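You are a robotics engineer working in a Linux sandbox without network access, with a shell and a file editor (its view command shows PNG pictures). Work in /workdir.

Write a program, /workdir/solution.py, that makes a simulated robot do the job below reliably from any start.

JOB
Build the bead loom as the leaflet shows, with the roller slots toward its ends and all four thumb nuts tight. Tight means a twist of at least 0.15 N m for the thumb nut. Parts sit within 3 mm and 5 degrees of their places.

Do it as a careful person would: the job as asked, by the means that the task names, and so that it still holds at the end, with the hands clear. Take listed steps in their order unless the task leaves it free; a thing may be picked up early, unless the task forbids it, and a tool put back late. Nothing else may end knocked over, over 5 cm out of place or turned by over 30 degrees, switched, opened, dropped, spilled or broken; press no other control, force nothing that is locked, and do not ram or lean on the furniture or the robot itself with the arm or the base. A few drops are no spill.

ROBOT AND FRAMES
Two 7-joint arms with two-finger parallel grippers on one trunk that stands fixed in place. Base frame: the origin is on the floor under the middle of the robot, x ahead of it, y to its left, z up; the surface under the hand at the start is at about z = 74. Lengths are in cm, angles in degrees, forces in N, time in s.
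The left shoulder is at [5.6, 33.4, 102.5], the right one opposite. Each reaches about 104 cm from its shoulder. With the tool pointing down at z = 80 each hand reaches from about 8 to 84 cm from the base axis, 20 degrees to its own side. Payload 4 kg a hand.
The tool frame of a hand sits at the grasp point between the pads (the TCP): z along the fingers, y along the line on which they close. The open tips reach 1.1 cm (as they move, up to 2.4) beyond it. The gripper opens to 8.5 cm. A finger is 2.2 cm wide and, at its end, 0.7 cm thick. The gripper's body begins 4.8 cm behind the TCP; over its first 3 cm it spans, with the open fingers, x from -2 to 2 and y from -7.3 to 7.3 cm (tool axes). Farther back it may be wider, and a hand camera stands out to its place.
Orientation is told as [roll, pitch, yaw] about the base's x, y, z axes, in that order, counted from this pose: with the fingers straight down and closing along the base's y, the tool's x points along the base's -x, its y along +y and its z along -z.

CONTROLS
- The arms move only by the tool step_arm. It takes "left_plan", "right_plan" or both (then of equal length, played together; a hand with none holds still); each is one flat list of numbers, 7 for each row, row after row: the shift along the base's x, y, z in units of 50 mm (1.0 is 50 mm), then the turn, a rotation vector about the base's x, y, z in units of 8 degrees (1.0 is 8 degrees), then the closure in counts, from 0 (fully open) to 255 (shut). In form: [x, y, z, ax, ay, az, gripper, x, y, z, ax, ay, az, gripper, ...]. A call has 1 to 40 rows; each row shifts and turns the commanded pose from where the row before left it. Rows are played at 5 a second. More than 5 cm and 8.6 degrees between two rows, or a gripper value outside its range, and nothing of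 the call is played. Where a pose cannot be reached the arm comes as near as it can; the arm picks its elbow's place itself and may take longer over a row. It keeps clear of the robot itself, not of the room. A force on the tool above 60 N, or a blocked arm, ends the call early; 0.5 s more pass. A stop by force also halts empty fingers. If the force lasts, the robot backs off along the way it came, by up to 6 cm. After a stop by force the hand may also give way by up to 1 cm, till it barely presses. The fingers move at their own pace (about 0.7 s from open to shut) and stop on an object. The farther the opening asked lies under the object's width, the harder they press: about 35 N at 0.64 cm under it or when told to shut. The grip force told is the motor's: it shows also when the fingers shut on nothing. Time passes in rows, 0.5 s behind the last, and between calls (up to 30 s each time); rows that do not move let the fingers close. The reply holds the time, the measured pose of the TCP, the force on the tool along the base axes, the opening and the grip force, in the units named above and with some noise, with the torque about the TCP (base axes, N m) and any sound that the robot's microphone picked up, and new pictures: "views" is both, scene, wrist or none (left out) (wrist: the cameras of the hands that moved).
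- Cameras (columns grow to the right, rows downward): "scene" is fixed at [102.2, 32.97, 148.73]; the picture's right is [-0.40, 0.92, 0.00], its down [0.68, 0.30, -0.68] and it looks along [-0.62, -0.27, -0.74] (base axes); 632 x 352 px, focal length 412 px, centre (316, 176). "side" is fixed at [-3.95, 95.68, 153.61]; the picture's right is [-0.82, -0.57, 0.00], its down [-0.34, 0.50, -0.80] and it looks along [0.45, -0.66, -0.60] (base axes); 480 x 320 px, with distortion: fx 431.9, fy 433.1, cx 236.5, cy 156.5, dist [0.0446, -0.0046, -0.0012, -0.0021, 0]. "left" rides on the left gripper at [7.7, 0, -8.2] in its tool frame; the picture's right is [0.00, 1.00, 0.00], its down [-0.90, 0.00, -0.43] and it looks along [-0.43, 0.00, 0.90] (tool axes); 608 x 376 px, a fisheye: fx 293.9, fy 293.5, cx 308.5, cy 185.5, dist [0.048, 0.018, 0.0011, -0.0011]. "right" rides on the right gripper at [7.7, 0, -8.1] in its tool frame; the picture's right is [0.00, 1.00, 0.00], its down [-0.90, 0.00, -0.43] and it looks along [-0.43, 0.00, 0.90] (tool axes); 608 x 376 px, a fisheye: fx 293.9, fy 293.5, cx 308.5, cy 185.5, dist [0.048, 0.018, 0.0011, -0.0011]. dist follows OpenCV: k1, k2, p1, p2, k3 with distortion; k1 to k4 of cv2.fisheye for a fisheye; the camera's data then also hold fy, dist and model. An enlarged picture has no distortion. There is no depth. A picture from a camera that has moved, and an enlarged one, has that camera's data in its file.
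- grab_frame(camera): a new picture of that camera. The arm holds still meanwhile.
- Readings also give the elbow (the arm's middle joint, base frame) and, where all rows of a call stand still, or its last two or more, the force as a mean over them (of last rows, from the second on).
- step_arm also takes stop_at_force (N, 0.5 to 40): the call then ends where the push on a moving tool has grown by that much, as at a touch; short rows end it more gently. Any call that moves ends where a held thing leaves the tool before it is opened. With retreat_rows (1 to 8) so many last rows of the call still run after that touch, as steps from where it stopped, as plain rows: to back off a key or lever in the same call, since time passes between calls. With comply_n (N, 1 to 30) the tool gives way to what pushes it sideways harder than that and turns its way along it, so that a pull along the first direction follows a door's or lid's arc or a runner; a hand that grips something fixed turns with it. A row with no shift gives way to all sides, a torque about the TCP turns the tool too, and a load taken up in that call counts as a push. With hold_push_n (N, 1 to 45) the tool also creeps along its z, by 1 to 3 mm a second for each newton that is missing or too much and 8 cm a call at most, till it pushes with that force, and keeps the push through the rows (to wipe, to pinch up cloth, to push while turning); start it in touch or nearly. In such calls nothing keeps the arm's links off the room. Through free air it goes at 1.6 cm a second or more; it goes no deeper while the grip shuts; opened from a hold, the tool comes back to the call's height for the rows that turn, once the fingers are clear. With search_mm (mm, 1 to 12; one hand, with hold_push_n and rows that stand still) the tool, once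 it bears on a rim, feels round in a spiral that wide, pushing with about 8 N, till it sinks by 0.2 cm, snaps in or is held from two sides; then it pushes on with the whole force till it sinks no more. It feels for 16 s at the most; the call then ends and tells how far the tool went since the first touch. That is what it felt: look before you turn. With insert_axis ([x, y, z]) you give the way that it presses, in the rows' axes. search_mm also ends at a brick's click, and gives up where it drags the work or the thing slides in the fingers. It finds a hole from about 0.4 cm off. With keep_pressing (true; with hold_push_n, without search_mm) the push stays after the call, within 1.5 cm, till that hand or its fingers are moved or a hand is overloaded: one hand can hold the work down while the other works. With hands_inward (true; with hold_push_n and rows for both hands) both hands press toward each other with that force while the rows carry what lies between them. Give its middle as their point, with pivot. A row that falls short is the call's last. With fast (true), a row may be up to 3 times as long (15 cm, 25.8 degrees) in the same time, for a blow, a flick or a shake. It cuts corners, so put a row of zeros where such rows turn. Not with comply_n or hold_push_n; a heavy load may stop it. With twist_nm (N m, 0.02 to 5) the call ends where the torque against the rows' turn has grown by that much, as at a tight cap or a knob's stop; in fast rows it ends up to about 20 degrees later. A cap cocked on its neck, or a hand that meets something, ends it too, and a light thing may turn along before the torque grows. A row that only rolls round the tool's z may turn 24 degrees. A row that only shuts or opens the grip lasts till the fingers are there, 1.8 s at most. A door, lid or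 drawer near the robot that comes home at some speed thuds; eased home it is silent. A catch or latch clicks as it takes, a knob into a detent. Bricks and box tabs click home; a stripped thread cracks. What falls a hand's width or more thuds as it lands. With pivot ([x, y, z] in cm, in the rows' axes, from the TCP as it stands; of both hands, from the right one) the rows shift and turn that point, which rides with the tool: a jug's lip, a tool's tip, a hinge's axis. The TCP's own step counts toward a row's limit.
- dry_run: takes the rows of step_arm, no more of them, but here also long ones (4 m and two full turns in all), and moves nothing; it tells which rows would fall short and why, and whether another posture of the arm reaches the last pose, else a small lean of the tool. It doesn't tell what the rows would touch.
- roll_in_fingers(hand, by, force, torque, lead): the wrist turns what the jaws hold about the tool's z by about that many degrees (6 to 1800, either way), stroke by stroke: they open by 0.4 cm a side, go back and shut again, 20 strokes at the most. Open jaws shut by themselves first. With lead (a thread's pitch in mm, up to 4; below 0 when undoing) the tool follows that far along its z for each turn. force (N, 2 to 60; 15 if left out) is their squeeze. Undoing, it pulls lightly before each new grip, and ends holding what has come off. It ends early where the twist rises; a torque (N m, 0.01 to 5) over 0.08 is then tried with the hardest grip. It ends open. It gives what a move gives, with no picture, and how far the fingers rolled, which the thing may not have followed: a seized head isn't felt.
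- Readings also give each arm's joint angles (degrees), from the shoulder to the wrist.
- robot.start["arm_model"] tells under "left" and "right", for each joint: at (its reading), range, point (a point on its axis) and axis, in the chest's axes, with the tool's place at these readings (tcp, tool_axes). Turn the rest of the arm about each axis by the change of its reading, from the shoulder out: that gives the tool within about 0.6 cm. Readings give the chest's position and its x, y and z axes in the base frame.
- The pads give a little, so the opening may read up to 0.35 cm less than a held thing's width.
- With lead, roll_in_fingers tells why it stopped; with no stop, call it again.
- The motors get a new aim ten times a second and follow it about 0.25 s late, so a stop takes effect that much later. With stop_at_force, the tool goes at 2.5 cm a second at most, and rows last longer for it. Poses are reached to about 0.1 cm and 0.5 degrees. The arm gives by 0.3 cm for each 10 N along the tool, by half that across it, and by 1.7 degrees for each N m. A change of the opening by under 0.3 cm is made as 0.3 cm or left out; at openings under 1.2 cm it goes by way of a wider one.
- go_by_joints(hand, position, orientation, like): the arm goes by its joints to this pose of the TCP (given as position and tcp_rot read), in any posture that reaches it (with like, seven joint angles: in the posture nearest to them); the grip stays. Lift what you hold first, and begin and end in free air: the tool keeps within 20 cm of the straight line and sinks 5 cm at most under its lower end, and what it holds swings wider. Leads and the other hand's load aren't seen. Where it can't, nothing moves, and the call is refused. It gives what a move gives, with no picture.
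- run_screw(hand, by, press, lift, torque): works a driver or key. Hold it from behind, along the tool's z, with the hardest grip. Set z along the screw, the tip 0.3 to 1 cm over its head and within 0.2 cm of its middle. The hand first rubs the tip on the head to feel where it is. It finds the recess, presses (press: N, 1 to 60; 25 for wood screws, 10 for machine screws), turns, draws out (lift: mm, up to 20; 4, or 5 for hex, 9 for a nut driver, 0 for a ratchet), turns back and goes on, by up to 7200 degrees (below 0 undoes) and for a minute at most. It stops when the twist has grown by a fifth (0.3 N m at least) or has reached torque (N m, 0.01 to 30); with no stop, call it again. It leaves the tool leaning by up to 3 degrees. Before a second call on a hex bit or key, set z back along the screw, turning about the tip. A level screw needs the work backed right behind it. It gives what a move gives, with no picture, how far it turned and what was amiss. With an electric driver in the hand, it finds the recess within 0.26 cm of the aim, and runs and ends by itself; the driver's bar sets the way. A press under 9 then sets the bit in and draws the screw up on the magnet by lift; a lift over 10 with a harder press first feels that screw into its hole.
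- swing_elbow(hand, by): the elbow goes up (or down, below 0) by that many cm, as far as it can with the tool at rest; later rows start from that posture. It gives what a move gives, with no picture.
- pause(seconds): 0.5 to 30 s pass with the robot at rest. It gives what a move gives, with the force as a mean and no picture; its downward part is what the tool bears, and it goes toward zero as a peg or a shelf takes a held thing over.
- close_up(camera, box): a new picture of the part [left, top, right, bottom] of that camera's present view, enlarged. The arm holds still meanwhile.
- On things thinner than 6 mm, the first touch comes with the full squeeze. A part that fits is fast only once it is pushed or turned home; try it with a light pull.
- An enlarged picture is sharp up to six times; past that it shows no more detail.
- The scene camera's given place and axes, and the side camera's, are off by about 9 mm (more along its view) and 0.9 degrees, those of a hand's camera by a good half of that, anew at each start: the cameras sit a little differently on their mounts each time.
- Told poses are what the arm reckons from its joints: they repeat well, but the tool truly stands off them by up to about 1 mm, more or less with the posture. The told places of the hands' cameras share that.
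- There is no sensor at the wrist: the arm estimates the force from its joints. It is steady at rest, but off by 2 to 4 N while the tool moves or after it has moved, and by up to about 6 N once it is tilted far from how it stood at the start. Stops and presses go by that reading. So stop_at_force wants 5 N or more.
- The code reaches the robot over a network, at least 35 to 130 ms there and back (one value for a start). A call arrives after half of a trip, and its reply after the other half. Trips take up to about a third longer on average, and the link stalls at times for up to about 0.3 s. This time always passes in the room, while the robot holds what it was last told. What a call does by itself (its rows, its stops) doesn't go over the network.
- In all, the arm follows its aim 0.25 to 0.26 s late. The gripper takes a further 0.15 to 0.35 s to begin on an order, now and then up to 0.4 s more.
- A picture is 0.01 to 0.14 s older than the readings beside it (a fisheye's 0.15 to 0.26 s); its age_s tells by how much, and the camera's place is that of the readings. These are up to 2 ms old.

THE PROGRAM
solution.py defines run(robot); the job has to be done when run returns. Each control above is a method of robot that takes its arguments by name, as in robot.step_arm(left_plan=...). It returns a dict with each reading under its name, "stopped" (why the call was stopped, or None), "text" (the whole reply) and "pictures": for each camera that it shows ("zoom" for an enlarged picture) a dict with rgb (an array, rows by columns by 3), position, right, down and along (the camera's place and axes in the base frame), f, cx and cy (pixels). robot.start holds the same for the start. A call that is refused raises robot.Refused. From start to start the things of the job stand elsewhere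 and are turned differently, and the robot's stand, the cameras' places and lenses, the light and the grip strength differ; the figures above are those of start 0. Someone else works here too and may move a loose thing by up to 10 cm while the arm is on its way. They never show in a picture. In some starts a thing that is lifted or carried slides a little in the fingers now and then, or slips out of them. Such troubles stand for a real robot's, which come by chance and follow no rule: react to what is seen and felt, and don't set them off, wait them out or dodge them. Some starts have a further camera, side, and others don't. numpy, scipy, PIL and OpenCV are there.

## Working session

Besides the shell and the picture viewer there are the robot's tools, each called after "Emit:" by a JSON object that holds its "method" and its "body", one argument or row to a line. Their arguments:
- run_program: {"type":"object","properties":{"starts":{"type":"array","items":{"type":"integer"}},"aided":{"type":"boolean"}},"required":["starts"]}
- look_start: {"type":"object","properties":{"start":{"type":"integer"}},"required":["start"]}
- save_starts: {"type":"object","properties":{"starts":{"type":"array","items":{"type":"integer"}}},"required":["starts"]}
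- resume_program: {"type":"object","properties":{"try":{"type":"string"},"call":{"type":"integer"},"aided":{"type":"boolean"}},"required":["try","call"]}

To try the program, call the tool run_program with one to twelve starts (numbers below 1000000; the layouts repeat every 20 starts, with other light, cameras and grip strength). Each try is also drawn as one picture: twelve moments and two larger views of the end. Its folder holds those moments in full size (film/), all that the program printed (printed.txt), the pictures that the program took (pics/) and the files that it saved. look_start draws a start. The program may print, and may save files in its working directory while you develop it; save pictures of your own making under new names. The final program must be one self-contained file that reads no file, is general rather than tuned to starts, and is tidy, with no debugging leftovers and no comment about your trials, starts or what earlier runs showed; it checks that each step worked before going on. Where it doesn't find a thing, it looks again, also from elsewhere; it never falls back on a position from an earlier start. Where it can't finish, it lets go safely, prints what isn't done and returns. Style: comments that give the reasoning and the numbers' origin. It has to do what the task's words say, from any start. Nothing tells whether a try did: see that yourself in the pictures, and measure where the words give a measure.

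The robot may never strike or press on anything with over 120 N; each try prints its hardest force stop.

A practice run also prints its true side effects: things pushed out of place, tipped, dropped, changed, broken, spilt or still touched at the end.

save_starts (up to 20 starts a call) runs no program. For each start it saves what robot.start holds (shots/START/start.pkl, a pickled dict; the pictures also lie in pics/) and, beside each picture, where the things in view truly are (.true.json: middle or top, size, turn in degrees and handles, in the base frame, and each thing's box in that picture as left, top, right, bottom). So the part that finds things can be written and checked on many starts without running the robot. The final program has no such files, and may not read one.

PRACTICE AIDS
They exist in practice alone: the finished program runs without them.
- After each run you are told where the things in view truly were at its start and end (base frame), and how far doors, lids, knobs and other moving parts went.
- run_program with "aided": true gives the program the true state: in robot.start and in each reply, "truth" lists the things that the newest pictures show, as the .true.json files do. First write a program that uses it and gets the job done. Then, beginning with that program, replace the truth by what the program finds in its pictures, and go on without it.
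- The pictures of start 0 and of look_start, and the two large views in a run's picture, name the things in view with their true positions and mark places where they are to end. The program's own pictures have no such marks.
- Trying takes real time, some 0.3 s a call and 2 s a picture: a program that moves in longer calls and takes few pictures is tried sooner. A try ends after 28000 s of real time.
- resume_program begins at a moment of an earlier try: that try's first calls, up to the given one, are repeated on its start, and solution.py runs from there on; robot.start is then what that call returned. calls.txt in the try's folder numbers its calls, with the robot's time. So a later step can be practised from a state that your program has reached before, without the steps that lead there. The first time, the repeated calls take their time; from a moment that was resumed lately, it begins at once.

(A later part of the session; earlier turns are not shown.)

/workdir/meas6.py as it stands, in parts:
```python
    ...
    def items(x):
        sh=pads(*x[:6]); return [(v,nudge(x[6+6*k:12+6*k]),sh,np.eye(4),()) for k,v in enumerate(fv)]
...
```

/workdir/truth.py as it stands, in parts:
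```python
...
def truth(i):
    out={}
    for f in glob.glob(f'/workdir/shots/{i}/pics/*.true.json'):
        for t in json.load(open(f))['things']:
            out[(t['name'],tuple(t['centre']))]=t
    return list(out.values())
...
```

```bash
cd /workdir && cat src/d_parts.py src/e_hand.py
```

```text
# ---------------------------------------------------------------------------
# The kit and what stands round it, measured in enlarged pictures
# ---------------------------------------------------------------------------

MORTISE_X, MORTISE_Y = 10.8, 4.0          # the mortises' middles, from the base's middle
BASE_TOP = 2.0
CHEEK_TOP, TENON, STUD = 6.0, 1.2, 1.8    # over the shoulder, under it, and over the cheek's top
SLOT_X, STUD_X = 1.6, -1.6                # along the cheek, from its middle
SLOT_DEPTH = 2.4
ROLLER_RADIUS, NECK_RADIUS = 1.17, 0.4
COMB_TOP, SPRING_TOP = 1.1, 1.8
NUT_TOP, NUT_FLATS = 2.0, 2.6


def base_shape():
    """Origin under its middle, x along it."""
    shape = box((-15, 15), (-6.2, 6.2), (0, BASE_TOP))
    for x, y in product((-MORTISE_X, MORTISE_X), (-MORTISE_Y, MORTISE_Y)):
        shape += rim(oblong((x - 2.05, x + 2.05), (y - 0.65, y + 0.65), BASE_TOP))
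    return shape


def cheek_shape():
    """Origin in the middle of its shoulder, x toward the slot. The tenon gets no edges: mostly it is sunk."""
    top, floor, near, far = CHEEK_TOP, CHEEK_TOP - SLOT_DEPTH, SLOT_X - 0.475, SLOT_X + 0.475
    prong = [(3.2, 0), (3.2, top - 0.8), (2.8, top), (far + 0.2, top), (far, top - 0.3)]
    back = [(near, top - 0.3), (near - 0.2, top), (-3.2, top), (-3.2, 0)]
    shape = plate([*prong, (far, floor), (near, floor), *back], 1.2).only_edges()
    for piece in ([*prong, (far, 0)], [(near, 0), *back], [(-3.2, 0), (3.2, 0), (3.2, floor), (-3.2, floor)]):
        shape += plate(piece, 1.2).only_solids()
    stud = lathe([(0.29, top), (0.29, top + STUD - 0.1), (0.2, top + STUD)], 16).moved(shift(STUD_X))
    return shape + stud + box((-2, 2), (-0.6, 0.6), (-TENON, 0)).only_solids()


def roller_shape():
    """Origin in its middle, x along it."""
    def drum(start, end):
        r = ROLLER_RADIUS
        return lathe([(r - 0.1, start), (r, start + 0.1), (r, end - 0.1), (r - 0.1, end)], 24)
    end = lathe([(NECK_RADIUS, 3.25), (NECK_RADIUS, 4.75)], 16) + drum(4.75, 6.0)
    return (drum(-3.25, 3.25) + end + end.moved(turn(180))).moved(turn(y=90))


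def comb_shape():
    """Origin under its middle, x along it. The spring has no steady outline and only hides things."""
    shape = box((-5.3, 5.3), (-1, 1), (0, COMB_TOP))
    for x in (-MORTISE_Y, MORTISE_Y):
        shape += rim(circle(x, 0, COMB_TOP, 0.39)) + rim(circle(x, 0, 0, 0.39), -UP)
    return shape + box((-2.4, 2.4), (-0.35, 0.35), (COMB_TOP, SPRING_TOP)).only_solids()


def nut_shape():
    """Origin under its hub, x and y across flats of its twelve-sided head."""
    head = lathe([(1.35, 0.9), (1.35, NUT_TOP - 0.11), (1.2, NUT_TOP)], 12).moved(turn(z=15))
    return head + lathe([(0.8, 0), (0.8, 0.9)], 20) + rim(circle(0, 0, 0, 0.33), -UP)


LEAFLET_FACE = turn(y=-60)    # its x runs up the sheet, which leans back by 30 degrees


def leaflet_shape():
    """Origin in the middle of its foot, x to its back. The clearest edges are those of its view from above."""
    sheet = box((0, 30.3), (-21, 21), (-0.3, 0)) + rim(oblong((3.9, 9.6), (-19.3, -5.7), 0))
    stand = plate([(0.5, 0), (19.5, 0), (15.3, 26)], 40).only_solids()
    return sheet.moved(LEAFLET_FACE) + stand


class Kind:
    """One sort of thing.

    marks: points of it that show its colour, the first near its middle.
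    rests: the ways it lies on a level face at z = 0, each as (pose, flips, yaws). flips counts the quarter turns
           to the way it is built in; yaws is the range of turns about the vertical that look different.
    twins: the turns that leave it as it is.
    holds: where the pads can take it, each as (point, closing axis, width, how far the tips pass the point).
    entry: how far it has to be over its seat to hang free of everything.
    """

    def __init__(self, name, shape, colour, marks, rests, twins=(np.eye(4),), holds=(), entry=0.0):
        self.name, self.shape, self.colour, self.marks = name, shape, colour, np.array(marks, float)
        self.rests, self.twins, self.holds, self.entry = rests, twins, holds, entry
        self.radius = np.linalg.norm((shape.corners - self.marks[0])[:, :2], axis=1).max()

    def flips(self, T):
        """The quarter turns that a part at this pose is from the way it is built in."""
        ups = [(twin[:3, :3] @ rest[2, :3], flips) for rest, flips, _ in self.rests for twin in self.twins]
        return max(ups, key=lambda up: up[0] @ T[2, :3])[1]


AS_IT_IS = [(np.eye(4), 0, (0, 180))]
X, Y, Z = np.eye(3)

BASE = Kind('base', base_shape(), 'light wood', [(0, 0, 2), *oblong((-6, 6), (-5, 5), 2), (14, 0, 2), (-14, 0, 2)],
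            AS_IT_IS)
RACK = Kind('cheek rack', box((-11, 11), (-3.6, 3.6), (0, 1.7)), 'dark wood',
            [(0, 0, 1), *oblong((-10.3, 10.3), (-3.4, 3.4), 1), *oblong((-5.6, 5.6), (-3.4, 3.4), 1)], AS_IT_IS)
REST = Kind('roller rest', box((-6, 6), (-6.5, 6.5), (0, 0.6)), 'dark wood',
            [(0, 0, 0.6), *oblong((-5, 5), (-5.5, 5.5), 0.6)], AS_IT_IS)
LEAFLET = Kind('leaflet', leaflet_shape(), 'light wood',
               apply(LEAFLET_FACE, [(6.7, -12.5, 0), *oblong((5, 8.5), (-15, -10), 0), (6.7, 3, 0), (19, 15, 0)]),
               [(np.eye(4), 0, (-45, 45))])    # it is there to be read, so it faces the robot

CHEEK = Kind('cheek', cheek_shape(), 'light wood', [(0, 0, 3), *oblong((-2.5, 2.6), (0, 0), 5)[:2], (0, 0, 5.5)],
             [(shift(z=TENON), 0, (0, 360)), (np.eye(4), 0, (0, 360)),    # on its tenon, and with that sunk
              (shift(z=0.6) @ turn(90), 1, (0, 360)), (shift(z=0.6) @ turn(-90), 1, (0, 360)),
              (shift(z=3.2) @ turn(y=90), 1, (0, 360)), (shift(z=3.2) @ turn(y=-90), 1, (0, 360))],
             holds=[((0, 0, 4.2), Y, 1.2, 1.55), ((0, 0, 3.6), X, 6.4, 0.8)], entry=TENON)
ROLLER = Kind('roller', roller_shape(), 'dark wood', [(0, 0, 0), (2.5, 0, 0), (-2.5, 0, 0), (5.4, 0, 0), (-5.4, 0, 0)],
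              [(shift(z=ROLLER_RADIUS), 0, (0, 180)), (shift(z=6) @ turn(y=90), 1, (0, 1))],
              twins=(np.eye(4), turn(z=180)),
              holds=[((x, 0, 0), Y, 2 * ROLLER_RADIUS, 0.7) for x in (0, 1, -1, 2, -2)],
              entry=SLOT_DEPTH - NECK_RADIUS + ROLLER_RADIUS)
COMB = Kind('comb', comb_shape(), 'teal', [(0, 0, 0.5), *oblong((-3, 3), (-0.6, 0.6), 0.5), (4.9, 0, 0.5), (-4.9, 0, 0.5)],
            [(np.eye(4), 0, (0, 180)), (shift(z=5.3) @ turn(y=90), 1, (0, 360)),
             (shift(z=1) @ turn(90), 2, (0, 360)), (shift(z=1.45) @ turn(135), 2, (0, 360)),
             (shift(z=SPRING_TOP) @ turn(180), 2, (0, 180))],
            twins=(np.eye(4), turn(z=180)),
            holds=[((x, 0, 0.55), Y, 2.0, 0.35) for x in (0, 1.5, -1.5, 3.8, -3.8)]
            + [((x, 0, 0.55), Z, COMB_TOP, 0.6) for x in (4.1, -4.1)], entry=STUD)
NUT = Kind('thumb nut', nut_shape(), 'brass', [(0, 0, 1.4), *oblong((-0.5, 0.5), (-0.5, 0.5), 1.4)],
           [(np.eye(4), 0, (0, 30)), (shift(z=NUT_FLATS / 2) @ turn(y=90), 1, (0, 360)),
            (shift(z=NUT_TOP) @ turn(180), 2, (0, 30))],
           twins=[turn(z=a) for a in range(0, 360, 30)],
           holds=[((0, 0, 1.45), Y, NUT_FLATS, 0.5)], entry=STUD - COMB_TOP)


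class Thing:
    def __init__(self, kind, T):
        self.kind, self.pose = kind, T

    @property
    def shape(self):
        return self.kind.shape.moved(self.pose)

    @property
    def middle(self):
        return apply(self.pose, self.kind.marks[0])


def solids_of(things):
    return [solid for thing in things for solid in thing.shape.solids]


# ---------------------------------------------------------------------------
# A hand
# ---------------------------------------------------------------------------

FINGERS_DOWN = pose(axes=np.diag([-1.0, 1.0, -1.0]))


def tool(position, yaw, pitch=0.0):
    """A tool pose. At yaw 0 the camera is on the robot's side; a positive pitch turns its view toward straight down."""
    return pose(position) @ turn(z=yaw) @ turn(y=pitch) @ FINGERS_DOWN


def yaw_of(T):
    """The turn about the vertical that is left once the tool's lean is taken out."""
    R = T[:3, :3] @ FINGERS_DOWN[:3, :3]
    return float(np.degrees(np.arctan2(R[1, 0] - R[0, 1], R[0, 0] + R[1, 1])))


def tip_reach(width):
    """How far the finger tips lie beyond the TCP at an opening; the pads were measured in the hand's own pictures."""
    return float(np.interp(width, [0, 1.33, 2.83, 5.24, 7.0, 8.53], [2.37, 2.35, 2.27, 1.97, 1.55, 1.06]))


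def pads(width):
    """The two pads in the tool frame: 3.75 x 2.18 x 0.67 cm, with the tips' corners rounded by 0.49."""
    tip, a = tip_reach(width), np.radians(np.linspace(0, 90, 5))
    corner = np.c_[0.6 + 0.49 * np.cos(a), tip - 0.49 + 0.49 * np.sin(a)]
    pad = plate([(-1.09, tip - 3.75), (1.09, tip - 3.75), *corner, *(corner[::-1] * [-1, 1])], 0.67)
    ends = pad.edges[:, :2]
    pad.edges[(np.ptp(ends[..., 1], axis=1) > 0.1) & (ends[:, 0, 2] > tip - 1), 4, 0] = 0
    pad = pad.moved(shift(y=width / 2 + 0.335))
    return pad + pad.moved(turn(z=180))


def gripper(width):
    """Solids that enclose the gripper, in the tool frame: pad, finger, links and palm."""
    def slab(half, inner, outer, z):
        return [(-half, inner, z), (half, inner, z), (half, outer, z), (-half, outer, z)]
    tip, side = tip_reach(width), width / 2
    finger = (box((-1.12, 1.12), (side, side + 0.72), (tip - 3.8, tip))
              + loft([slab(0.85, side + 0.5, side + 1.9, tip - 3.8), slab(0.8, side + 0.5, side + 1.4, tip - 0.8)])
              + loft([slab(2.0, 0.5, 6.2 + side / 4, -7.5), slab(1.5, side + 0.1, side + 3.4, tip - 3.5)]))
    return (finger + finger.moved(turn(z=180)) + box((-2, 2), (-3.8, 3.8), (-7.5, -5.4))).only_solids()


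class Hand:
    """One arm with its gripper and camera."""

    def __init__(self, robot, side):
        self.robot, self.side = robot, side
        self.sign = 1 if side == 'left' else -1
        self.closure = 0
        self.read(robot.start)
        self.aim = self.pose
        model = robot.start['arm_model'][side]
        joints = np.array(model['point']) + robot.start['chest position']
        self.shoulder = joints[1]
        self.arm_length = norm(joints[3] - joints[1]) + norm(joints[5] - joints[3])
        self.hand_length = norm(np.subtract(model['tcp'], model['point'][5]))
        self.camera = inverse(self.pose) @ told_pose(robot.start['pictures'][side])
        self.lens = robot.start['pictures'][side]

    def read(self, reply):
        def value(name):
            return np.array(reply[f'{self.side}_{name}'], float)
        axes = Rotation.from_euler('xyz', value('tcp_rot'), degrees=True).as_matrix()
        self.pose = pose(value('position'), axes) @ FINGERS_DOWN
        self.force = value('mean force' if f'{self.side}_mean force' in reply else 'contact_force')
        self.torque = value('wrist_torque')
        self.width, self.squeeze = float(value('grip_width')), float(value('finger_force'))
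        self.joints = value('joint angles')
        self.reply = reply
        return reply

    # -- reach --

    def wrist(self, T):
        return apply(T, [0, 0, -self.hand_length]) - self.shoulder

    def winding(self, T):
        """How far the last joint is wound from its stop at this pose, 0 to 360 degrees.

        The stop lies where the camera points at the elbow. The elbow hangs outward, which is worth about 10 degrees.
        """
        return (self.sign * (yaw_of(T) - bearing(self.wrist(T))) + 10) % 360

    def spin_to(self, T):
        """The turn about the vertical that takes the tool to T without passing the last joint's stop."""
        now = self.winding(self.pose)
        now += 360 * round((180 - self.joints[6] - now) / 360)
        swing = wrap(bearing(self.wrist(T)) - bearing(self.wrist(self.pose)))
        return self.sign * (self.winding(T) - now) + swing

    # -- moving --

    def play(self, rows, **options):
        """Plays rows of (shift, rotation vector), in as many calls as they need. Returns why it stopped, or None.

        Rows add to the commanded pose, which is not told, so it is counted along in aim. Joint friction keeps the
        tool up to 0.1 cm and 0.5 degrees off it, now this way and now that; so aim only leans toward the readings,
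        and takes them over where the two have plainly parted.
        """
        for i in range(0, len(rows), 40):
            part = np.array(rows[i:i + 40], float)
            plan = np.c_[part / [5, 5, 5, 8, 8, 8], np.full(len(part), self.closure)]
            reply = self.read(self.robot.step_arm(**{f'{self.side}_plan': plan.ravel().tolist()}, **options))
            for row in part:
                self.aim = pose(self.aim[:3, 3] + row[:3], (turn(*row[3:]) @ self.aim)[:3, :3])
            off, angle = gap(self.aim, self.pose)
            if reply['stopped'] or off > 0.25 and abs(self.force[2]) < 4 or off > 1.2 or angle > 1.5:
                self.aim = self.pose
            elif np.abs(part).sum() > 2 and abs(self.force[2]) < 4:
                self.aim = pose(0.75 * self.aim[:3, 3] + 0.25 * self.pose[:3, 3],
                                (turn(*(0.25 * turn_between(self.aim, self.pose))) @ self.aim)[:3, :3])
            if reply['stopped']:
                return reply['stopped']
        return None

    def rows_between(self, A, B, spin, step, turn_step):
        """Rows along the straight line from A to B; long ways start and end with half a step."""
        lean_change = turn_between(A, turn(z=-spin) @ B)
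        count = int(np.ceil(max(gap(A, B)[0] / step, (abs(spin) + norm(lean_change)) / turn_step, 1)))
        shares = np.ones(count) if count < 3 else np.r_[0.5, np.ones(count - 1), 0.5]
        rows, last = [], A
        for t in np.cumsum(shares) / shares.sum():
            T = turn(z=t * spin) @ turn(*(t * lean_change)) @ A
            T[:3, 3] = A[:3, 3] + t * (B[:3, 3] - A[:3, 3])
            rows.append([*(T[:3, 3] - last[:3, 3]), *turn_between(last, T)])
            last = T
        return rows

    def go(self, T, step=4.0, rest=0, unwind=False, **options):
        """Moves straight to T, then stands still for rest rows. Without unwind it turns the shorter way."""
        spin = self.spin_to(T) if unwind else wrap(yaw_of(T) - yaw_of(self.aim))
        return self.play(self.rows_between(self.aim, T, spin, step, 8.0) + [np.zeros(6)] * rest, **options)

    # -- looking --

    def aimed_at(self, point, distance, yaw, pitch=0.0):
        """The tool pose that has this point in the middle of the camera's picture."""
        T = tool((0, 0, 0), yaw, pitch)
        T[:3, 3] = point - apply(T @ self.camera, [0, 0, distance])
        return T

    def view_of(self, picture):
        return View(picture, self.pose @ self.camera, gripper(self.width).moved(self.pose).solids)

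    def look(self):
        return self.view_of(self.robot.grab_frame(camera=self.side)['pictures'][self.side])

    def look_closely(self, points, margin=1.0):
        """An enlarged picture of these points and margin cm round them."""
        wide = self.view_of(self.lens)
        pixels = wide.project(points)
        extra = margin * wide.focal[0] / np.linalg.norm(points - wide.eye, axis=1).min()
        low = np.clip(pixels.min(0) - extra, 0, [wide.width - 60, wide.height - 60])
        high = np.clip(pixels.max(0) + extra, low + 60, [wide.width, wide.height])
        reply = self.robot.close_up(camera=self.side, box=[int(v) for v in (*low, *high)])
        return self.view_of(reply['pictures']['zoom'])

    def open_to(self, width):
        """Sets the closure for the rows to come; 255 counts span the 8.52 cm."""
        self.closure = int(np.clip(round(255 * (1 - width / 8.52)), 0, 255))

    def wait(self, rows=2):
        return self.play([np.zeros(6)] * rows)
```

```bash
cd /workdir && cat src/f_search.py exp/dbg.py exp/t2.py dv.py td.py truth.py
```

```text
# ---------------------------------------------------------------------------
# Finding things on the table
# ---------------------------------------------------------------------------

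NEAR, FAR, SIDE = 12.0, 100.0, 70.0    # the part of the room that is mapped: a little more than the hands reach


def lattice(step, z):
    x, y = np.meshgrid(np.arange(NEAR, FAR, step), np.arange(-SIDE, SIDE, step), indexing='ij')
    return np.dstack([x, y, np.full(x.shape, z)])


class Table:
    """The table's height and outline. The floor has the colour of wood, so parts are sought on the table alone."""

    def __init__(self, views, z):
        self.z = z
        points = lattice(1.0, z)
        grey = other = 0
        for view in views:
            flat = points.reshape(-1, 3)
            seen, shown = view.sees(flat), view.shows('grey', flat)
            grey, other = grey + (seen & shown), other + (seen & ~shown)
        # Grey things off the table's plane fall on another place in each view, and are outvoted.
        mask = (grey > 2 * other).reshape(points.shape[:2]).astype(np.uint8)
        mask = cv2.morphologyEx(mask, cv2.MORPH_OPEN, np.ones((3, 3), np.uint8))
        count, labels, stats, _ = cv2.connectedComponentsWithStats(mask)
        if count < 2:
            raise Trouble('the table is not in view')
        self.bare = labels == 1 + stats[1:, cv2.CC_STAT_AREA].argmax()
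        # The table stands square to the robot; the outermost percent of the grey is stray.
        self.low, self.high = np.percentile(points[self.bare][:, :2], [0.5, 99.5], axis=0)

    def holds(self, points, margin=0.0):
        return ((points[..., :2] >= self.low + margin) & (points[..., :2] <= self.high - margin)).all(-1)


class Relief:
    """The height of the things over each spot of the table, every thing grown by a margin.

    A hand that is clear of the relief can also come and go straight up.
    """
    CELL = 0.2

    def __init__(self, z, things, margin=0.0):
        self.heights = np.full((int((FAR - NEAR) / self.CELL), int(2 * SIDE / self.CELL)), z, np.float32)
        for thing in things:
            shape = thing.shape
            grown = margin + (0.7 if thing.kind is LEAFLET else 0)    # its outline is faint and less well known
            i, j = np.transpose(self.cells(np.array([shape.corners.min(0) - grown, shape.corners.max(0) + grown])))
            rows, columns = np.mgrid[i[0]:j[0] + 1, i[1]:j[1] + 1]
            spots = np.dstack([rows, columns]) * self.CELL + [NEAR, -SIDE]
            for planes in shape.solids:
                rise = np.where(np.abs(planes[:, 2]) < 1e-6, 1e-6, planes[:, 2])
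                bounds = (planes[:, 3] + grown - spots @ planes[:, :2].T) / rise
                top, bottom = bounds[..., rise > 0].min(2), bounds[..., rise < 0].max(2)
                self.heights[rows, columns] = np.maximum(self.heights[rows, columns], np.where(top >= bottom, top, z))

    def cells(self, points):
        cells = np.rint((points[..., :2] - [NEAR, -SIDE]) / self.CELL).astype(int)
        return tuple(np.clip(cells[..., k], 0, self.heights.shape[k] - 1) for k in (0, 1))

    def under(self, points):
        return self.heights[self.cells(points)]

    def clearance(self, points):
        return float((points[..., 2] - self.under(points)).min())


def hunches(view, kind, rests, spots, known, step):
    """Poses at which one picture shows both the kind's colour and its edges: rows of (score, rest's number, pose).

    spots are the places, on whatever would bear it, over which the thing's middle may lie.
    """
    found = []
    for number, (rest, _, yaws) in enumerate(rests):
        middle = apply(rest, kind.marks[0])
        centred = shift(*-middle) @ rest
        seeds = spots + middle[2] * UP
        beside = [(0, 0, 0), *oblong((-0.45, 0.45), (-0.45, 0.45), 0)]    # the middle itself may glint
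        seeds = seeds[view.shows(kind.colour, seeds[:, None] + beside).any(1)]
        seeds = seeds[view.sees(seeds, known)]
        # The outline changes little over a tile, so it is worked out once for each.
        tiles = np.floor(seeds[:, :2] / max(8, kind.radius)) @ [1000, 1]
        for yaw in np.arange(*yaws, min(15, np.degrees(1.5 * step / kind.radius))):
            lying = turn(z=yaw) @ centred
            likely = view.shows(kind.colour, seeds[:, None] + apply(lying, kind.marks)).mean(1) >= 0.55
            for tile in np.unique(tiles[likely]):
                group = seeds[likely & (tiles == tile)]
                anchor = group[len(group) // 2]
                moves = np.tile(np.eye(4), (len(group), 1, 1))
                moves[:, :3, 3] = group - anchor
                means, count = support(view, kind.shape, pose(anchor) @ lying, moves, step / 2, known)
                scores = means * min(1.0, count / (12 * kind.radius)) ** 0.5    # a scrap of outline fits anywhere
                found += [(scores[i], number, pose(group[i]) @ lying) for i in np.argsort(-scores)[:6]]
    return found


def hunt(views, kind, rests, table, things, wanted, within=None):
    """Up to wanted things of a kind, the surest first, that are not among the known things.

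    within is a (point, radius) that narrows the search. A thing counts if most of its outline and colour show.
    """
    step = 0.35 if kind.holds else 0.7
    spots = lattice(step, table.z).reshape(-1, 3)
    spots = spots[table.holds(spots, -3)]
    if within is not None:
        spots = spots[np.linalg.norm(spots[:, :2] - within[0][:2], axis=1) < within[1]]
    if kind.holds:
        spots[:, 2] = Relief(table.z, [t for t in things if t.kind in (BASE, RACK, REST)]).under(spots)
    known = solids_of(things)
    guesses = sorted((h for view in views for h in hunches(view, kind, rests, spots, known, step)), key=lambda h: -h[0])

    fits, tried = [], []
    for _, number, T in guesses:
        guess = Thing(kind, T)
        rivals = [(n, t) for n, t in tried if norm((t.middle - guess.middle)[:2]) < 0.6 * kind.radius + 0.5]
        alike = [t for n, t in rivals if n == number]
        if len(alike) >= 3 or any(norm(t.middle - guess.middle) < 3 * step and gap(t.pose, T)[1] < 20 for t in alike):
            continue
        tried.append((number, guess))
        watching = [v for v in views if v.sees(apply(T, kind.marks), known).mean() > 0.3]
        watching = sorted(watching, key=lambda v: norm(v.eye - guess.middle))[:3]
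        if watching:
            spread = [1, 1, 0.4, 3, 3, 8] if kind.holds else [1.5, 1.5, 0.4, 0.3, 0.3, 4]
            match = refine(watching, kind.shape, T, spread, 2 * step, known, pose(guess.middle))
            marks = apply(match.pose, kind.marks)
            colours = np.concatenate([v.shows(kind.colour, marks)[v.sees(marks, known)] for v in watching])
            if match.share > LIKELY and match.count >= 20 and len(colours) and colours.mean() > 0.45:
                fits.append(match)
        if len(tried) >= 6 * wanted + 4 * len(rests):
            break

    new = []
    for match in sorted(fits, key=lambda m: -m.evidence):
        thing = Thing(kind, match.pose)
        thing.match = match
        if len(new) < wanted and not any(overlap(thing, other) for other in things + new):
            new.append(thing)
    return new


def overlap(thing, other):
    """Whether one's marks lie inside the other, which two real things can't."""
    def within(a, b):
        marks = np.c_[apply(a.pose, a.kind.marks), -np.ones(len(a.kind.marks))]
        return np.any([(marks @ planes.T).max(1) < 0.1 for planes in b.shape.solids], axis=0).mean() > 0.3
    return within(thing, other) or within(other, thing)


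LIKELY = 0.55
class Trouble(Exception):
    pass

import pickle, builtins
_LOG=open('log.txt','w'); _N=[0]
np.set_printoptions(precision=3,suppress=True,linewidth=200)
def log(*a): builtins.print(*a,file=_LOG,flush=True)
def extra(reply): return [l for l in reply['text'].split('\n') if not l.startswith(('left_','right_','chest','clock','left joints','right joints'))]
def show(name,*ms):
    ims={}
    for m in ms:
      for o in (m.outlines if hasattr(m,'outlines') else m):
        im=ims.setdefault(id(o.view),o.view.rgb[:,:,::-1].copy()); off,w=o.match(2)
        for p,k,ww in zip(o.pixels,off,w):
            cv2.circle(im,(int(p[0]*16),int(p[1]*16)),14,(0,255,0) if ww>0 and abs(k)<1.25 else (0,0,255),-1,cv2.LINE_AA,4)
    for im in ims.values():
        cv2.imwrite(f'd{_N[0]:03d}_{name}.jpg',im); _N[0]+=1
def six(T): return np.r_[T[:3,3],Rotation.from_matrix(T[:3,:3]).as_rotvec(degrees=True)]
def st(h,tag): log(tag,'t',h.reply['clock'],'p',h.pose[:3,3],'rot',h.reply[h.side+'_tcp_rot'],'F',h.force,'M',h.torque,'w',h.width,h.squeeze,extra(h.reply))
def calibrate(h,B0):
    c=apply(B0,[0,0,2])-[3,0,0]; az=bearing(c-h.shoulder); vs=[]; Ts=[]
    for rel,pitch,d in[(20,0,26),(90,22,24),(170,10,26),(260,-15,28)]:
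        h.go(h.aimed_at(c,d,az+h.sign*rel,pitch),rest=1,unwind=True)
        vs.append(View(h.robot.close_up(camera=h.side,box=[120,0,496,376])['pictures']['zoom'],h.pose@h.camera,gripper(h.width).moved(h.pose).solids)); Ts.append(h.pose)
    C=h.camera
    terms=[(v,BASE,(),lambda x,T=T,k=k:(T@nudge(x[10+6*k:16+6*k])@C@nudge(x[:6]),B0@nudge([x[6],x[7],x[8],0,0,x[9]]))) for k,(v,T) in enumerate(zip(vs,Ts))]
    sp=[.6]*6+[.3,.3,.3,2]+[.04,.04,.04,.08,.08,.08]*4
    x,sh,ol=adjust(terms,sp,1.2,8); log('cal',x[:10],sh)
    C=C@nudge(x[:6]); B0=B0@nudge([x[6],x[7],x[8],0,0,x[9]])
    import copy
    pv=[copy.copy(v) for v in vs]
    for v in pv: v.blockers=[]
    P=pads(h.width)
    terms+=[(v,P,(),lambda x:(C@nudge(x[:6]),np.eye(4))) for v in pv]
    x,sh,ol=adjust(terms,sp,0.2,5); log('cal2',x[:10],sh)
    h.camera=C@nudge(x[:6]); log(six(h.camera))
    return B0@nudge([x[6],x[7],x[8],0,0,x[9]])

def pick(h,shape,Tc,grip,opening,spans,name):
    opts=[Tc@grip,Tc@turn(z=180)@grip] if name!='cheek' else [Tc@grip]
    k=int(np.argmin([abs(h.winding(G)-90)+(300 if h.winding(G)<15 else 0) for G in opts]))
    if k: Tc=Tc@turn(z=180)
    G=Tc@grip
    h.open_to(opening); T=G.copy(); T[2,3]=93
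    h.go(T,unwind=True); h.go(shift(z=7)@G,rest=1)
    v=h.look_closely(apply(Tc,shape.corners),2)
    m=locate([v],shape,Tc,spans,[.5,.5,.03,.3,.3,5]); show(name,m); log(name,six(m.pose),m.share,m.count)
    G=pose(m.pose[:3,3])@turn(z=bearing(m.pose[:3,0]))@grip
    h.go(shift(z=3)@G); h.go(G,stop_at_force=8,rest=1); st(h,'at grasp')
    h.closure=255; h.wait(3); st(h,'shut')
    h.go(shift(z=2)@h.aim,step=1); T=h.aim.copy(); T[2,3]=93; h.go(T,step=3)
    return inverse(grip)
def hover(h,shape,held,B,seat,ASM,up,name,sym):
    if sym:
        opts=[seat,seat@turn(z=180)] if sym==2 else [seat@turn(z=a) for a in range(0,360,30)]
        seat=min(opts,key=lambda s:abs(h.winding(B@s@inverse(held))-(60 if sym==2 else 100))+(300 if h.winding(B@s@inverse(held))<15 else 0))
    H=B@seat@shift(z=up+1)@inverse(held); T=H.copy(); T[2,3]=93
    h.go(T,unwind=True,step=3); h.go(H,step=2,rest=1); mx=np.sign(seat[0,3])
    for k in range(2):
        v=h.look_closely(np.vstack([apply(h.pose@held,shape.corners),apply(B,[(mx*15,6.2,2),(mx*15,-6.2,2),(mx*7,6.2,2),(mx*7,-6.2,2)])]),.5)
        m=locate([v],shape,h.pose@held,[.3,0,.3,0,2,0],[.3,.05,.3,.5,3,.5],frame=h.pose); d=inverse(h.pose@held)@m.pose; held=inverse(h.pose)@m.pose
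        mb=locate([v],ASM,B,[.3,.3,0,0,0,1],[.3,.3,.1,.1,.1,1],shape.moved(m.pose).solids); show('hover',m,mb)
        log('held',six(d),m.share,m.count,'base',six(inverse(B)@mb.pose),mb.share,mb.count); B=mb.pose
        H=B@seat@shift(z=up+.4-.4*k)@inverse(held); h.go(H,rest=1); log('err',six(inverse(B@seat)@h.pose@held))
    return B,held,seat
def run(robot):
    tr=robot.start['truth']
    b=[t for t in tr if t['name']=='loom base'][0]
    B=shift(*b['centre'][:2],74)@turn(z=wrap(b['yaw']%180))
    def things(n,z,dy): return [shift(*t['centre'][:2],t['centre'][2]+z)@turn(z=t['yaw']+dy) for t in tr if t['name']==n]
    h,r=[Hand(robot,s) for s in('left','right')]
    def park(h):
        T=h.aim.copy(); T[2,3]=98; h.go(T); h.go(tool((35,42*h.sign,103),45*h.sign),unwind=True)
    park(r); B=calibrate(h,B)
    ASM=BASE
    for (mx,my),Tc in zip([(-1,-1),(-1,1),(1,-1),(1,1)],things('loom cheek',-3.25,0)):
        seat=shift(mx*MORTISE_X,my*MORTISE_Y,2.05)@turn(z=0 if mx>0 else 180)
        held=pick(h,CHEEK,Tc,tool((0,0,5.0),180),3.2,[.5,.5,0,0,0,2],'cheek')
        B,held,seat=hover(h,CHEEK,held,B,seat,ASM,1.6,'cheek',0)
        h.go(B@seat@shift(z=-.5)@inverse(held),step=.3,stop_at_force=10); st(h,'down'); log('err',six(inverse(B@seat)@h.pose@held))
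        h.open_to(3.2); h.wait(2); st(h,'open'); h.go(shift(z=8)@h.aim,step=2); ASM=ASM+CHEEK.moved(seat)
    park(h); B=calibrate(r,B); hl=h; h=r
    for mx,Tc in zip((1,-1),things('warp roller',-.03,90)):
        seat=shift(mx*(MORTISE_X+SLOT_X),0,2.05+3.6+.4)@turn(z=90)
        held=pick(h,ROLLER,Tc,tool((0,0,1.6),180),3.6,[.5,.5,0,0,0,2],'roller')
        B,held,seat=hover(h,ROLLER,held,B,seat,ASM,3.5,'roller',2)
        h.go(B@seat@shift(z=-.5)@inverse(held),step=.3,stop_at_force=8); st(h,'down'); log('err',six(inverse(B@seat)@h.pose@held))
        h.open_to(3.4); h.wait(2); st(h,'open'); h.go(shift(z=8)@h.aim,step=2); ASM=ASM+ROLLER.moved(seat)
    for mx,Tc in zip((1,-1),things('warp comb',-.9,90)):
        seat=shift(mx*(MORTISE_X+STUD_X),0,8.05)@turn(z=90)
        held=pick(h,COMB,Tc,tool((0,0,2.5),180),3.4,[.5,.5,0,0,0,2],'comb')
        B,held,seat=hover(h,COMB,held,B,seat,ASM,2.3,'comb',2)
        h.go(B@seat@shift(z=-.5)@inverse(held),step=.3,stop_at_force=8); st(h,'down'); log('err',six(inverse(B@seat)@h.pose@held))
        h.open_to(3.0); h.wait(2); st(h,'open'); h.go(shift(z=8)@h.aim,step=2); ASM=ASM+COMB.moved(seat)
    for k,((mx,my),Tc) in enumerate(zip([(-1,-1),(-1,1),(1,-1),(1,1)],things('thumb nut',-1,15))):
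        seat=shift(mx*(MORTISE_X+STUD_X),my*MORTISE_Y,8.05+1.1)
        held=pick(h,NUT,Tc@turn(z=-15),turn(z=15)@tool((0,0,3.25),180),4,[.5,.5,0,0,0,0],'nut')
        B,held,seat=hover(h,NUT,held,B,seat,ASM,1.3,'nut',12)
        h.go(B@seat@shift(z=0)@inverse(held),step=.2,stop_at_force=6); st(h,'down'); log('err',six(inverse(B@seat)@h.pose@held))
        if k<2:
          for i in range(8):
            h.read(robot.roll_in_fingers(hand=h.side,by=[360,720][k],force=15,lead=1.0,torque=0.25)); h.aim=h.pose; st(h,'roll'); log('err',six(inverse(B@seat)@h.pose@held))
            v=h.look_closely(apply(B@seat,NUT.corners),2)
            m=locate([v],NUT,B@seat@shift(z=.4),[0,0,.6,0,0,15],[.1,.1,.3,2,2,10]); show('roll',m); log('nut',six(inverse(B@seat)@m.pose),m.share)
            if 'twist' in str(extra(h.reply)) and i>3: break
        else:
          for i in range(9):
            h.closure=255; h.wait(1)
            h.play([np.array([0,0,0,0,0,-8.*(1 if i else -1)])]*(0 if i else 4)+[np.zeros(6)])
            h.play([np.array([0,0,0,0,0,-8.])]*12,hold_push_n=5,twist_nm=.25); st(h,'stroke'); log('err',six(inverse(B@seat)@h.pose@held))
            h.open_to(3.4); h.wait(2); h.play([np.array([0,0,0,0,0,8.])]*12)
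            v=h.look_closely(apply(B@seat,NUT.corners),2)
            m=locate([v],NUT,B@seat@shift(z=.4),[0,0,.6,0,0,15],[.1,.1,.3,2,2,10]); show('roll',m); log('nut',six(inverse(B@seat)@m.pose),m.share)
        h.open_to(3.6); h.wait(2); h.go(shift(z=8)@h.aim,step=2)
    park(h)
import glob,pickle,os,numpy as np,cv2,time
from mont import mont
from truth import truth
g={}
exec(compile(''.join(open(f).read() for f in sorted(glob.glob('/workdir/src/[a-y]_*.py'))),'src','exec'),g)
globals().update({k:v for k,v in g.items() if not k.startswith('__')})
np.set_printoptions(precision=2,suppress=True,linewidth=200)
def views_of(i,run='013'):
    return [View(v['pic'],v['pose']@v['camera'],gripper(v['width']).moved(v['pose']).solids) for v in pickle.load(open(f'/workdir/runs/{run}_start{i}/views.pkl','rb'))]
def six(T): return np.r_[T[:3,3],Rotation.from_matrix(T[:3,:3]).as_rotvec(degrees=True)]
from dv import *
import sys
from dev import draw
NM={'base':'loom base','cheek rack':'cheek rack','roller rest':'roller rest','leaflet':'leaflet','cheek':'loom cheek','roller':'warp roller','comb':'warp comb','thumb nut':'thumb nut'}
for i in map(int,sys.argv[1:]):
    vs=views_of(i); t0=time.time(); tb=Table(vs,74); print(i,'table',tb.low,tb.high,round(time.time()-t0,1))
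    things=[]; tr=truth(i)
    for kind,n in ((BASE,1),(LEAFLET,1),(RACK,1),(REST,1),(CHEEK,4),(ROLLER,2),(COMB,2),(NUT,4)):
        t0=time.time(); new=hunt(vs,kind,[r for r in kind.rests if r[1]==0],tb,things,n+1); things+=new[:n]
        out=[]
        for t in new:
            c=[x for x in tr if x['name']==NM[kind.name]]
            p=apply(t.pose,[9.65,0,0]) if kind is LEAFLET else t.pose[:3,3]
            e=min([norm(p[:2]-x['centre'][:2]) for x in c]) if c else -1
            out.append(f'{e:.1f}/{t.match.share:.2f}/{t.match.count}'+(f'/y{bearing(t.pose[:3,0]):.0f}' if kind is CHEEK else ''))
        print('  ',kind.name,f'{time.time()-t0:.1f}s',*out, '' if len(new)==n else '<<<<')
import json,glob,pickle,numpy as np
def truth(i):
    out={}
    for f in glob.glob(f'/workdir/shots/{i}/pics/*.true.json'):
        for t in json.load(open(f))['things']:
            out[(t['name'],tuple(t['centre']))]=t
    return list(out.values())
if __name__=='__main__':
    names=set()
    for i in range(20):
        s=pickle.load(open(f'shots/{i}/start.pkl','rb')); T=truth(i); names|={t['name'] for t in T}
        g=lambda n:[(t['centre'][0],t['centre'][1],t['yaw']) for t in T if t['name']==n]
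        print(i,np.round(s['left_position']),np.round(s['right_position']),'base',g('loom base'),'leaf',g('leaflet'),'rack',g('cheek rack'),len(T))
    print(names)
    print({k:(np.round(v,1).tolist() if k!='x' else v) for k,v in s['arm_model']['left'].items()})
```

```bash
cd /workdir && cat exp/s1.py exp/n3.py dev.py mont.py sheet.py; python3 -c "
from truth import truth
import json
for t in truth(0): print({k:v for k,v in t.items() if k not in ('box',)})
"; nproc; free -g; ls runs
```

```text
def run(robot):
    hs=[Hand(robot,s) for s in('right','left')]
    out=[]
    def snap(h):
        p=robot.grab_frame(camera=h.side)['pictures'][h.side]
        out.append(dict(pic=p,side=h.side,pose=h.pose,camera=h.camera,width=h.width))
    for h in hs:
        h.closure=255
        h.go(shift(z=108-h.aim[2,3])@h.aim)
        h.go(tool((36,32*h.sign,108),0,15),rest=1); snap(h)
    for h in hs:
        for p,pitch in (((50,8*h.sign,107),15),((60,32*h.sign,106),10)):
            h.go(tool(p,0,pitch),rest=1); snap(h); log(gap(h.pose,tool(p,0,pitch)),h.joints)
        h.go(tool((36,32*h.sign,108),0,15))
    pickle.dump(out,open('views.pkl','wb'))
def run(robot):
    cl=[255]
    def rep(tag,r):
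        tr=[(t['centre'][2],t['yaw']) for t in r.get('truth',[]) if t['name']=='loom base' or t['name']=='thumb nut' and t['centre'][2]>80]
        if tag: log(tag,r['clock'],r['right_position'],r['right_tcp_rot'][2],'M',r['right_wrist_torque'][2],'w',r['right_grip_width'],r['right_finger_force'],tr,[e[:130] for e in extra(r) if 'truth' not in e])
        return r
    def step(rows,tag,**o):
        plan=np.c_[np.array(rows,float)/[5,5,5,8,8,8],np.full(len(rows),cl[0])]
        return rep(tag,robot.step_arm(right_plan=plan.ravel().tolist(),**o))
    Z=[0]*6
    def roll(a,n): return [[0,0,0,0,0,a]]*n
    r=robot.start
    def back(r):
        turned=wrap(-45.3-r['right_tcp_rot'][2])
        cl[0]=150; step([Z,Z],'')
        n=int(np.ceil(abs(turned)/20))+1
        return step(roll(turned/n,n),'')
    for thr in (.15,.2,.25,.3,.35,.4,.5,.6):
        cl[0]=255; step([Z,Z],'')
        r=step(roll(-1,35),f'tight {thr}',twist_nm=thr); r=back(r)
    for thr in (.08,.1,.12,.15,.2):
        for sp,n in ((1,35),(8,10),(20,8)):
            r=step(roll(-sp,n),f'free {thr} {sp}',twist_nm=thr); r=back(r)
    for g in (182,186,190):
        for thr in (.15,.2,.25,.3):
            cl[0]=g; step([Z,Z],'')
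            r=step(roll(-1,35),f'weak {g} {thr}',twist_nm=thr); r=back(r)
    for t in (.2,.3,.6):
        r=rep(f'rif {t}',robot.roll_in_fingers(hand='right',by=60,force=15,lead=1.0,torque=t))
import sys,json,glob,pickle,os
import numpy as np, cv2
from mont import mont
def loadsrc(names):
    g={}
    exec(compile(''.join(open('/workdir/src/'+n).read() for n in names),'src','exec'),g)
    return g
def loadpic(path):
    if path.endswith('.pkl'): return pickle.load(open(path,'rb'))
    p=json.load(open(path[:-4]+'.json')); p={k:(np.array(v) if isinstance(v,list) else v) for k,v in p.items()}
    p['rgb']=cv2.imread(path)[:,:,::-1].copy(); return p
def draw(view,outlines,s=1,col=(0,255,0),im=None):
    if im is None: im=cv2.resize(view.rgb[:,:,::-1].copy(),None,fx=s,fy=s,interpolation=cv2.INTER_CUBIC)
    for o in outlines:
        off,w=o.match(2)
        for p,k,ww in zip(o.pixels,off,w):
            q=((p+0.5)*s-0.5)*16
            cv2.circle(im,(int(q[0]),int(q[1])),14,col if ww>0 and abs(k)<1.2 else (0,0,255),-1,cv2.LINE_AA,4)
    return im
import cv2,sys,numpy as np
def mont(ims,cols,size=None,names=None):
    out=[]
    for i,im in enumerate(ims):
        if size: 
            s=size/max(im.shape[:2]); im=cv2.resize(im,None,fx=s,fy=s,interpolation=cv2.INTER_AREA if s<1 else cv2.INTER_CUBIC)
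        out.append(im.copy())
    H=max(i.shape[0] for i in out); W=max(i.shape[1] for i in out)
    out=[cv2.copyMakeBorder(i,0,H-i.shape[0],0,W-i.shape[1],cv2.BORDER_CONSTANT) for i in out]
    if names:
        for im,n in zip(out,names): cv2.putText(im,str(n),(4,16),0,0.5,(0,255,255),1)
    while len(out)%cols: out.append(np.zeros_like(out[0]))
    return np.vstack([np.hstack(out[i:i+cols]) for i in range(0,len(out),cols)])
if __name__=='__main__':
    cols=int(sys.argv[1]); size=int(sys.argv[2]); fs=sys.argv[3:]
    cv2.imwrite('/workdir/tmp/m.png',mont([cv2.imread(f) for f in fs],cols,size or None,[f.split('/')[-1] for f in fs]))
import pickle, cv2, numpy as np, sys
cam=sys.argv[1]; ids=[int(a) for a in sys.argv[2].split(',')]; cols=int(sys.argv[3]) if len(sys.argv)>3 else 3
ims=[]
for i in ids:
    s=pickle.load(open(f'shots/{i}/start.pkl','rb'))
    im=s['pictures'][cam]['rgb'][:,:,::-1].copy()
    cv2.putText(im,str(i),(5,20),0,0.7,(0,255,255),2)
    ims.append(im)
while len(ims)%cols: ims.append(np.zeros_like(ims[0]))
cv2.imwrite('tmp/sheet.png',np.vstack([np.hstack(ims[i:i+cols]) for i in range(0,len(ims),cols)]))
{'name': 'loom base', 'centre': [59.2, 7.7, 75.0], 'size': [30.0, 12.4, 2.0], 'yaw': 90.0, 'tilt': 0, 'foot_top_z': [74.0, 76.0]}
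{'name': 'loom cheek', 'centre': [44.1, 31.5, 79.0], 'size': [6.4, 1.2, 9.0], 'yaw': -98.0, 'tilt': 0, 'foot_top_z': [74.4, 83.5]}
{'name': 'loom cheek', 'centre': [49.6, 30.7, 79.0], 'size': [6.4, 1.2, 9.0], 'yaw': -98.0, 'tilt': 0, 'foot_top_z': [74.4, 83.5]}
{'name': 'loom cheek', 'centre': [55.2, 29.9, 79.0], 'size': [6.4, 1.2, 9.0], 'yaw': -98.0, 'tilt': 0, 'foot_top_z': [74.4, 83.5]}
{'name': 'loom cheek', 'centre': [60.7, 29.2, 79.0], 'size': [6.4, 1.2, 9.0], 'yaw': -98.0, 'tilt': 0, 'foot_top_z': [74.4, 83.5]}
{'name': 'warp roller', 'centre': [61.8, -12.9, 75.8], 'size': [2.4, 12.0, 2.3], 'yaw': -85.0, 'tilt': 0, 'foot_top_z': [74.6, 76.9]}
{'name': 'warp comb', 'centre': [40.7, 8.0, 74.9], 'size': [2.0, 10.6, 1.8], 'yaw': -61.0, 'tilt': 0, 'foot_top_z': [74.0, 75.8]}
{'name': 'warp roller', 'centre': [54.4, -29.1, 75.2], 'size': [2.4, 12.0, 2.3], 'yaw': -160.0, 'tilt': 0, 'foot_top_z': [74.0, 76.3]}
{'name': 'warp comb', 'centre': [44.7, -13.4, 74.9], 'size': [2.0, 10.6, 1.8], 'yaw': 78.0, 'tilt': 0, 'foot_top_z': [74.0, 75.8]}
{'name': 'thumb nut', 'centre': [51.8, 38.8, 75.0], 'size': [2.7, 2.7, 2.0], 'yaw': -146.0, 'tilt': 0, 'foot_top_z': [74.0, 76.0]}
{'name': 'thumb nut', 'centre': [69.4, 15.9, 75.0], 'size': [2.7, 2.7, 2.0], 'yaw': 61.0, 'tilt': 0, 'foot_top_z': [74.0, 76.0]}
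{'name': 'thumb nut', 'centre': [45.6, -4.4, 75.0], 'size': [2.7, 2.7, 2.0], 'yaw': -65.0, 'tilt': 0, 'foot_top_z': [74.0, 76.0]}
{'name': 'thumb nut', 'centre': [69.1, 6.8, 75.0], 'size': [2.7, 2.7, 2.0], 'yaw': 139.0, 'tilt': 0, 'foot_top_z': [74.0, 76.0]}
{'name': 'cheek rack', 'centre': [52.4, 30.3, 74.8], 'size': [7.2, 22.0, 1.7], 'yaw': -98.0, 'tilt': 0, 'foot_top_z': [74.0, 75.7]}
{'name': 'roller rest', 'centre': [62.1, -15.9, 74.5], 'size': [12.0, 13.0, 1.0], 'yaw': -85.0, 'tilt': 0, 'foot_top_z': [74.0, 75.0]}
2
               total        used        free      shared  buff/cache   available
Mem:               3           0           3           0           0           3
Swap:              0           0           0
002_start0
003_start0
004_start0
005_start0
006_start12
006_start3
006_start9
007_start3
008_start3
009_start3
010_start3
011_start3
012_start3
013_start0
013_start1
013_start2
013_start3
013_start4
013_start5
013_start6
013_start7
013_start8
013_start9
014_start11
```

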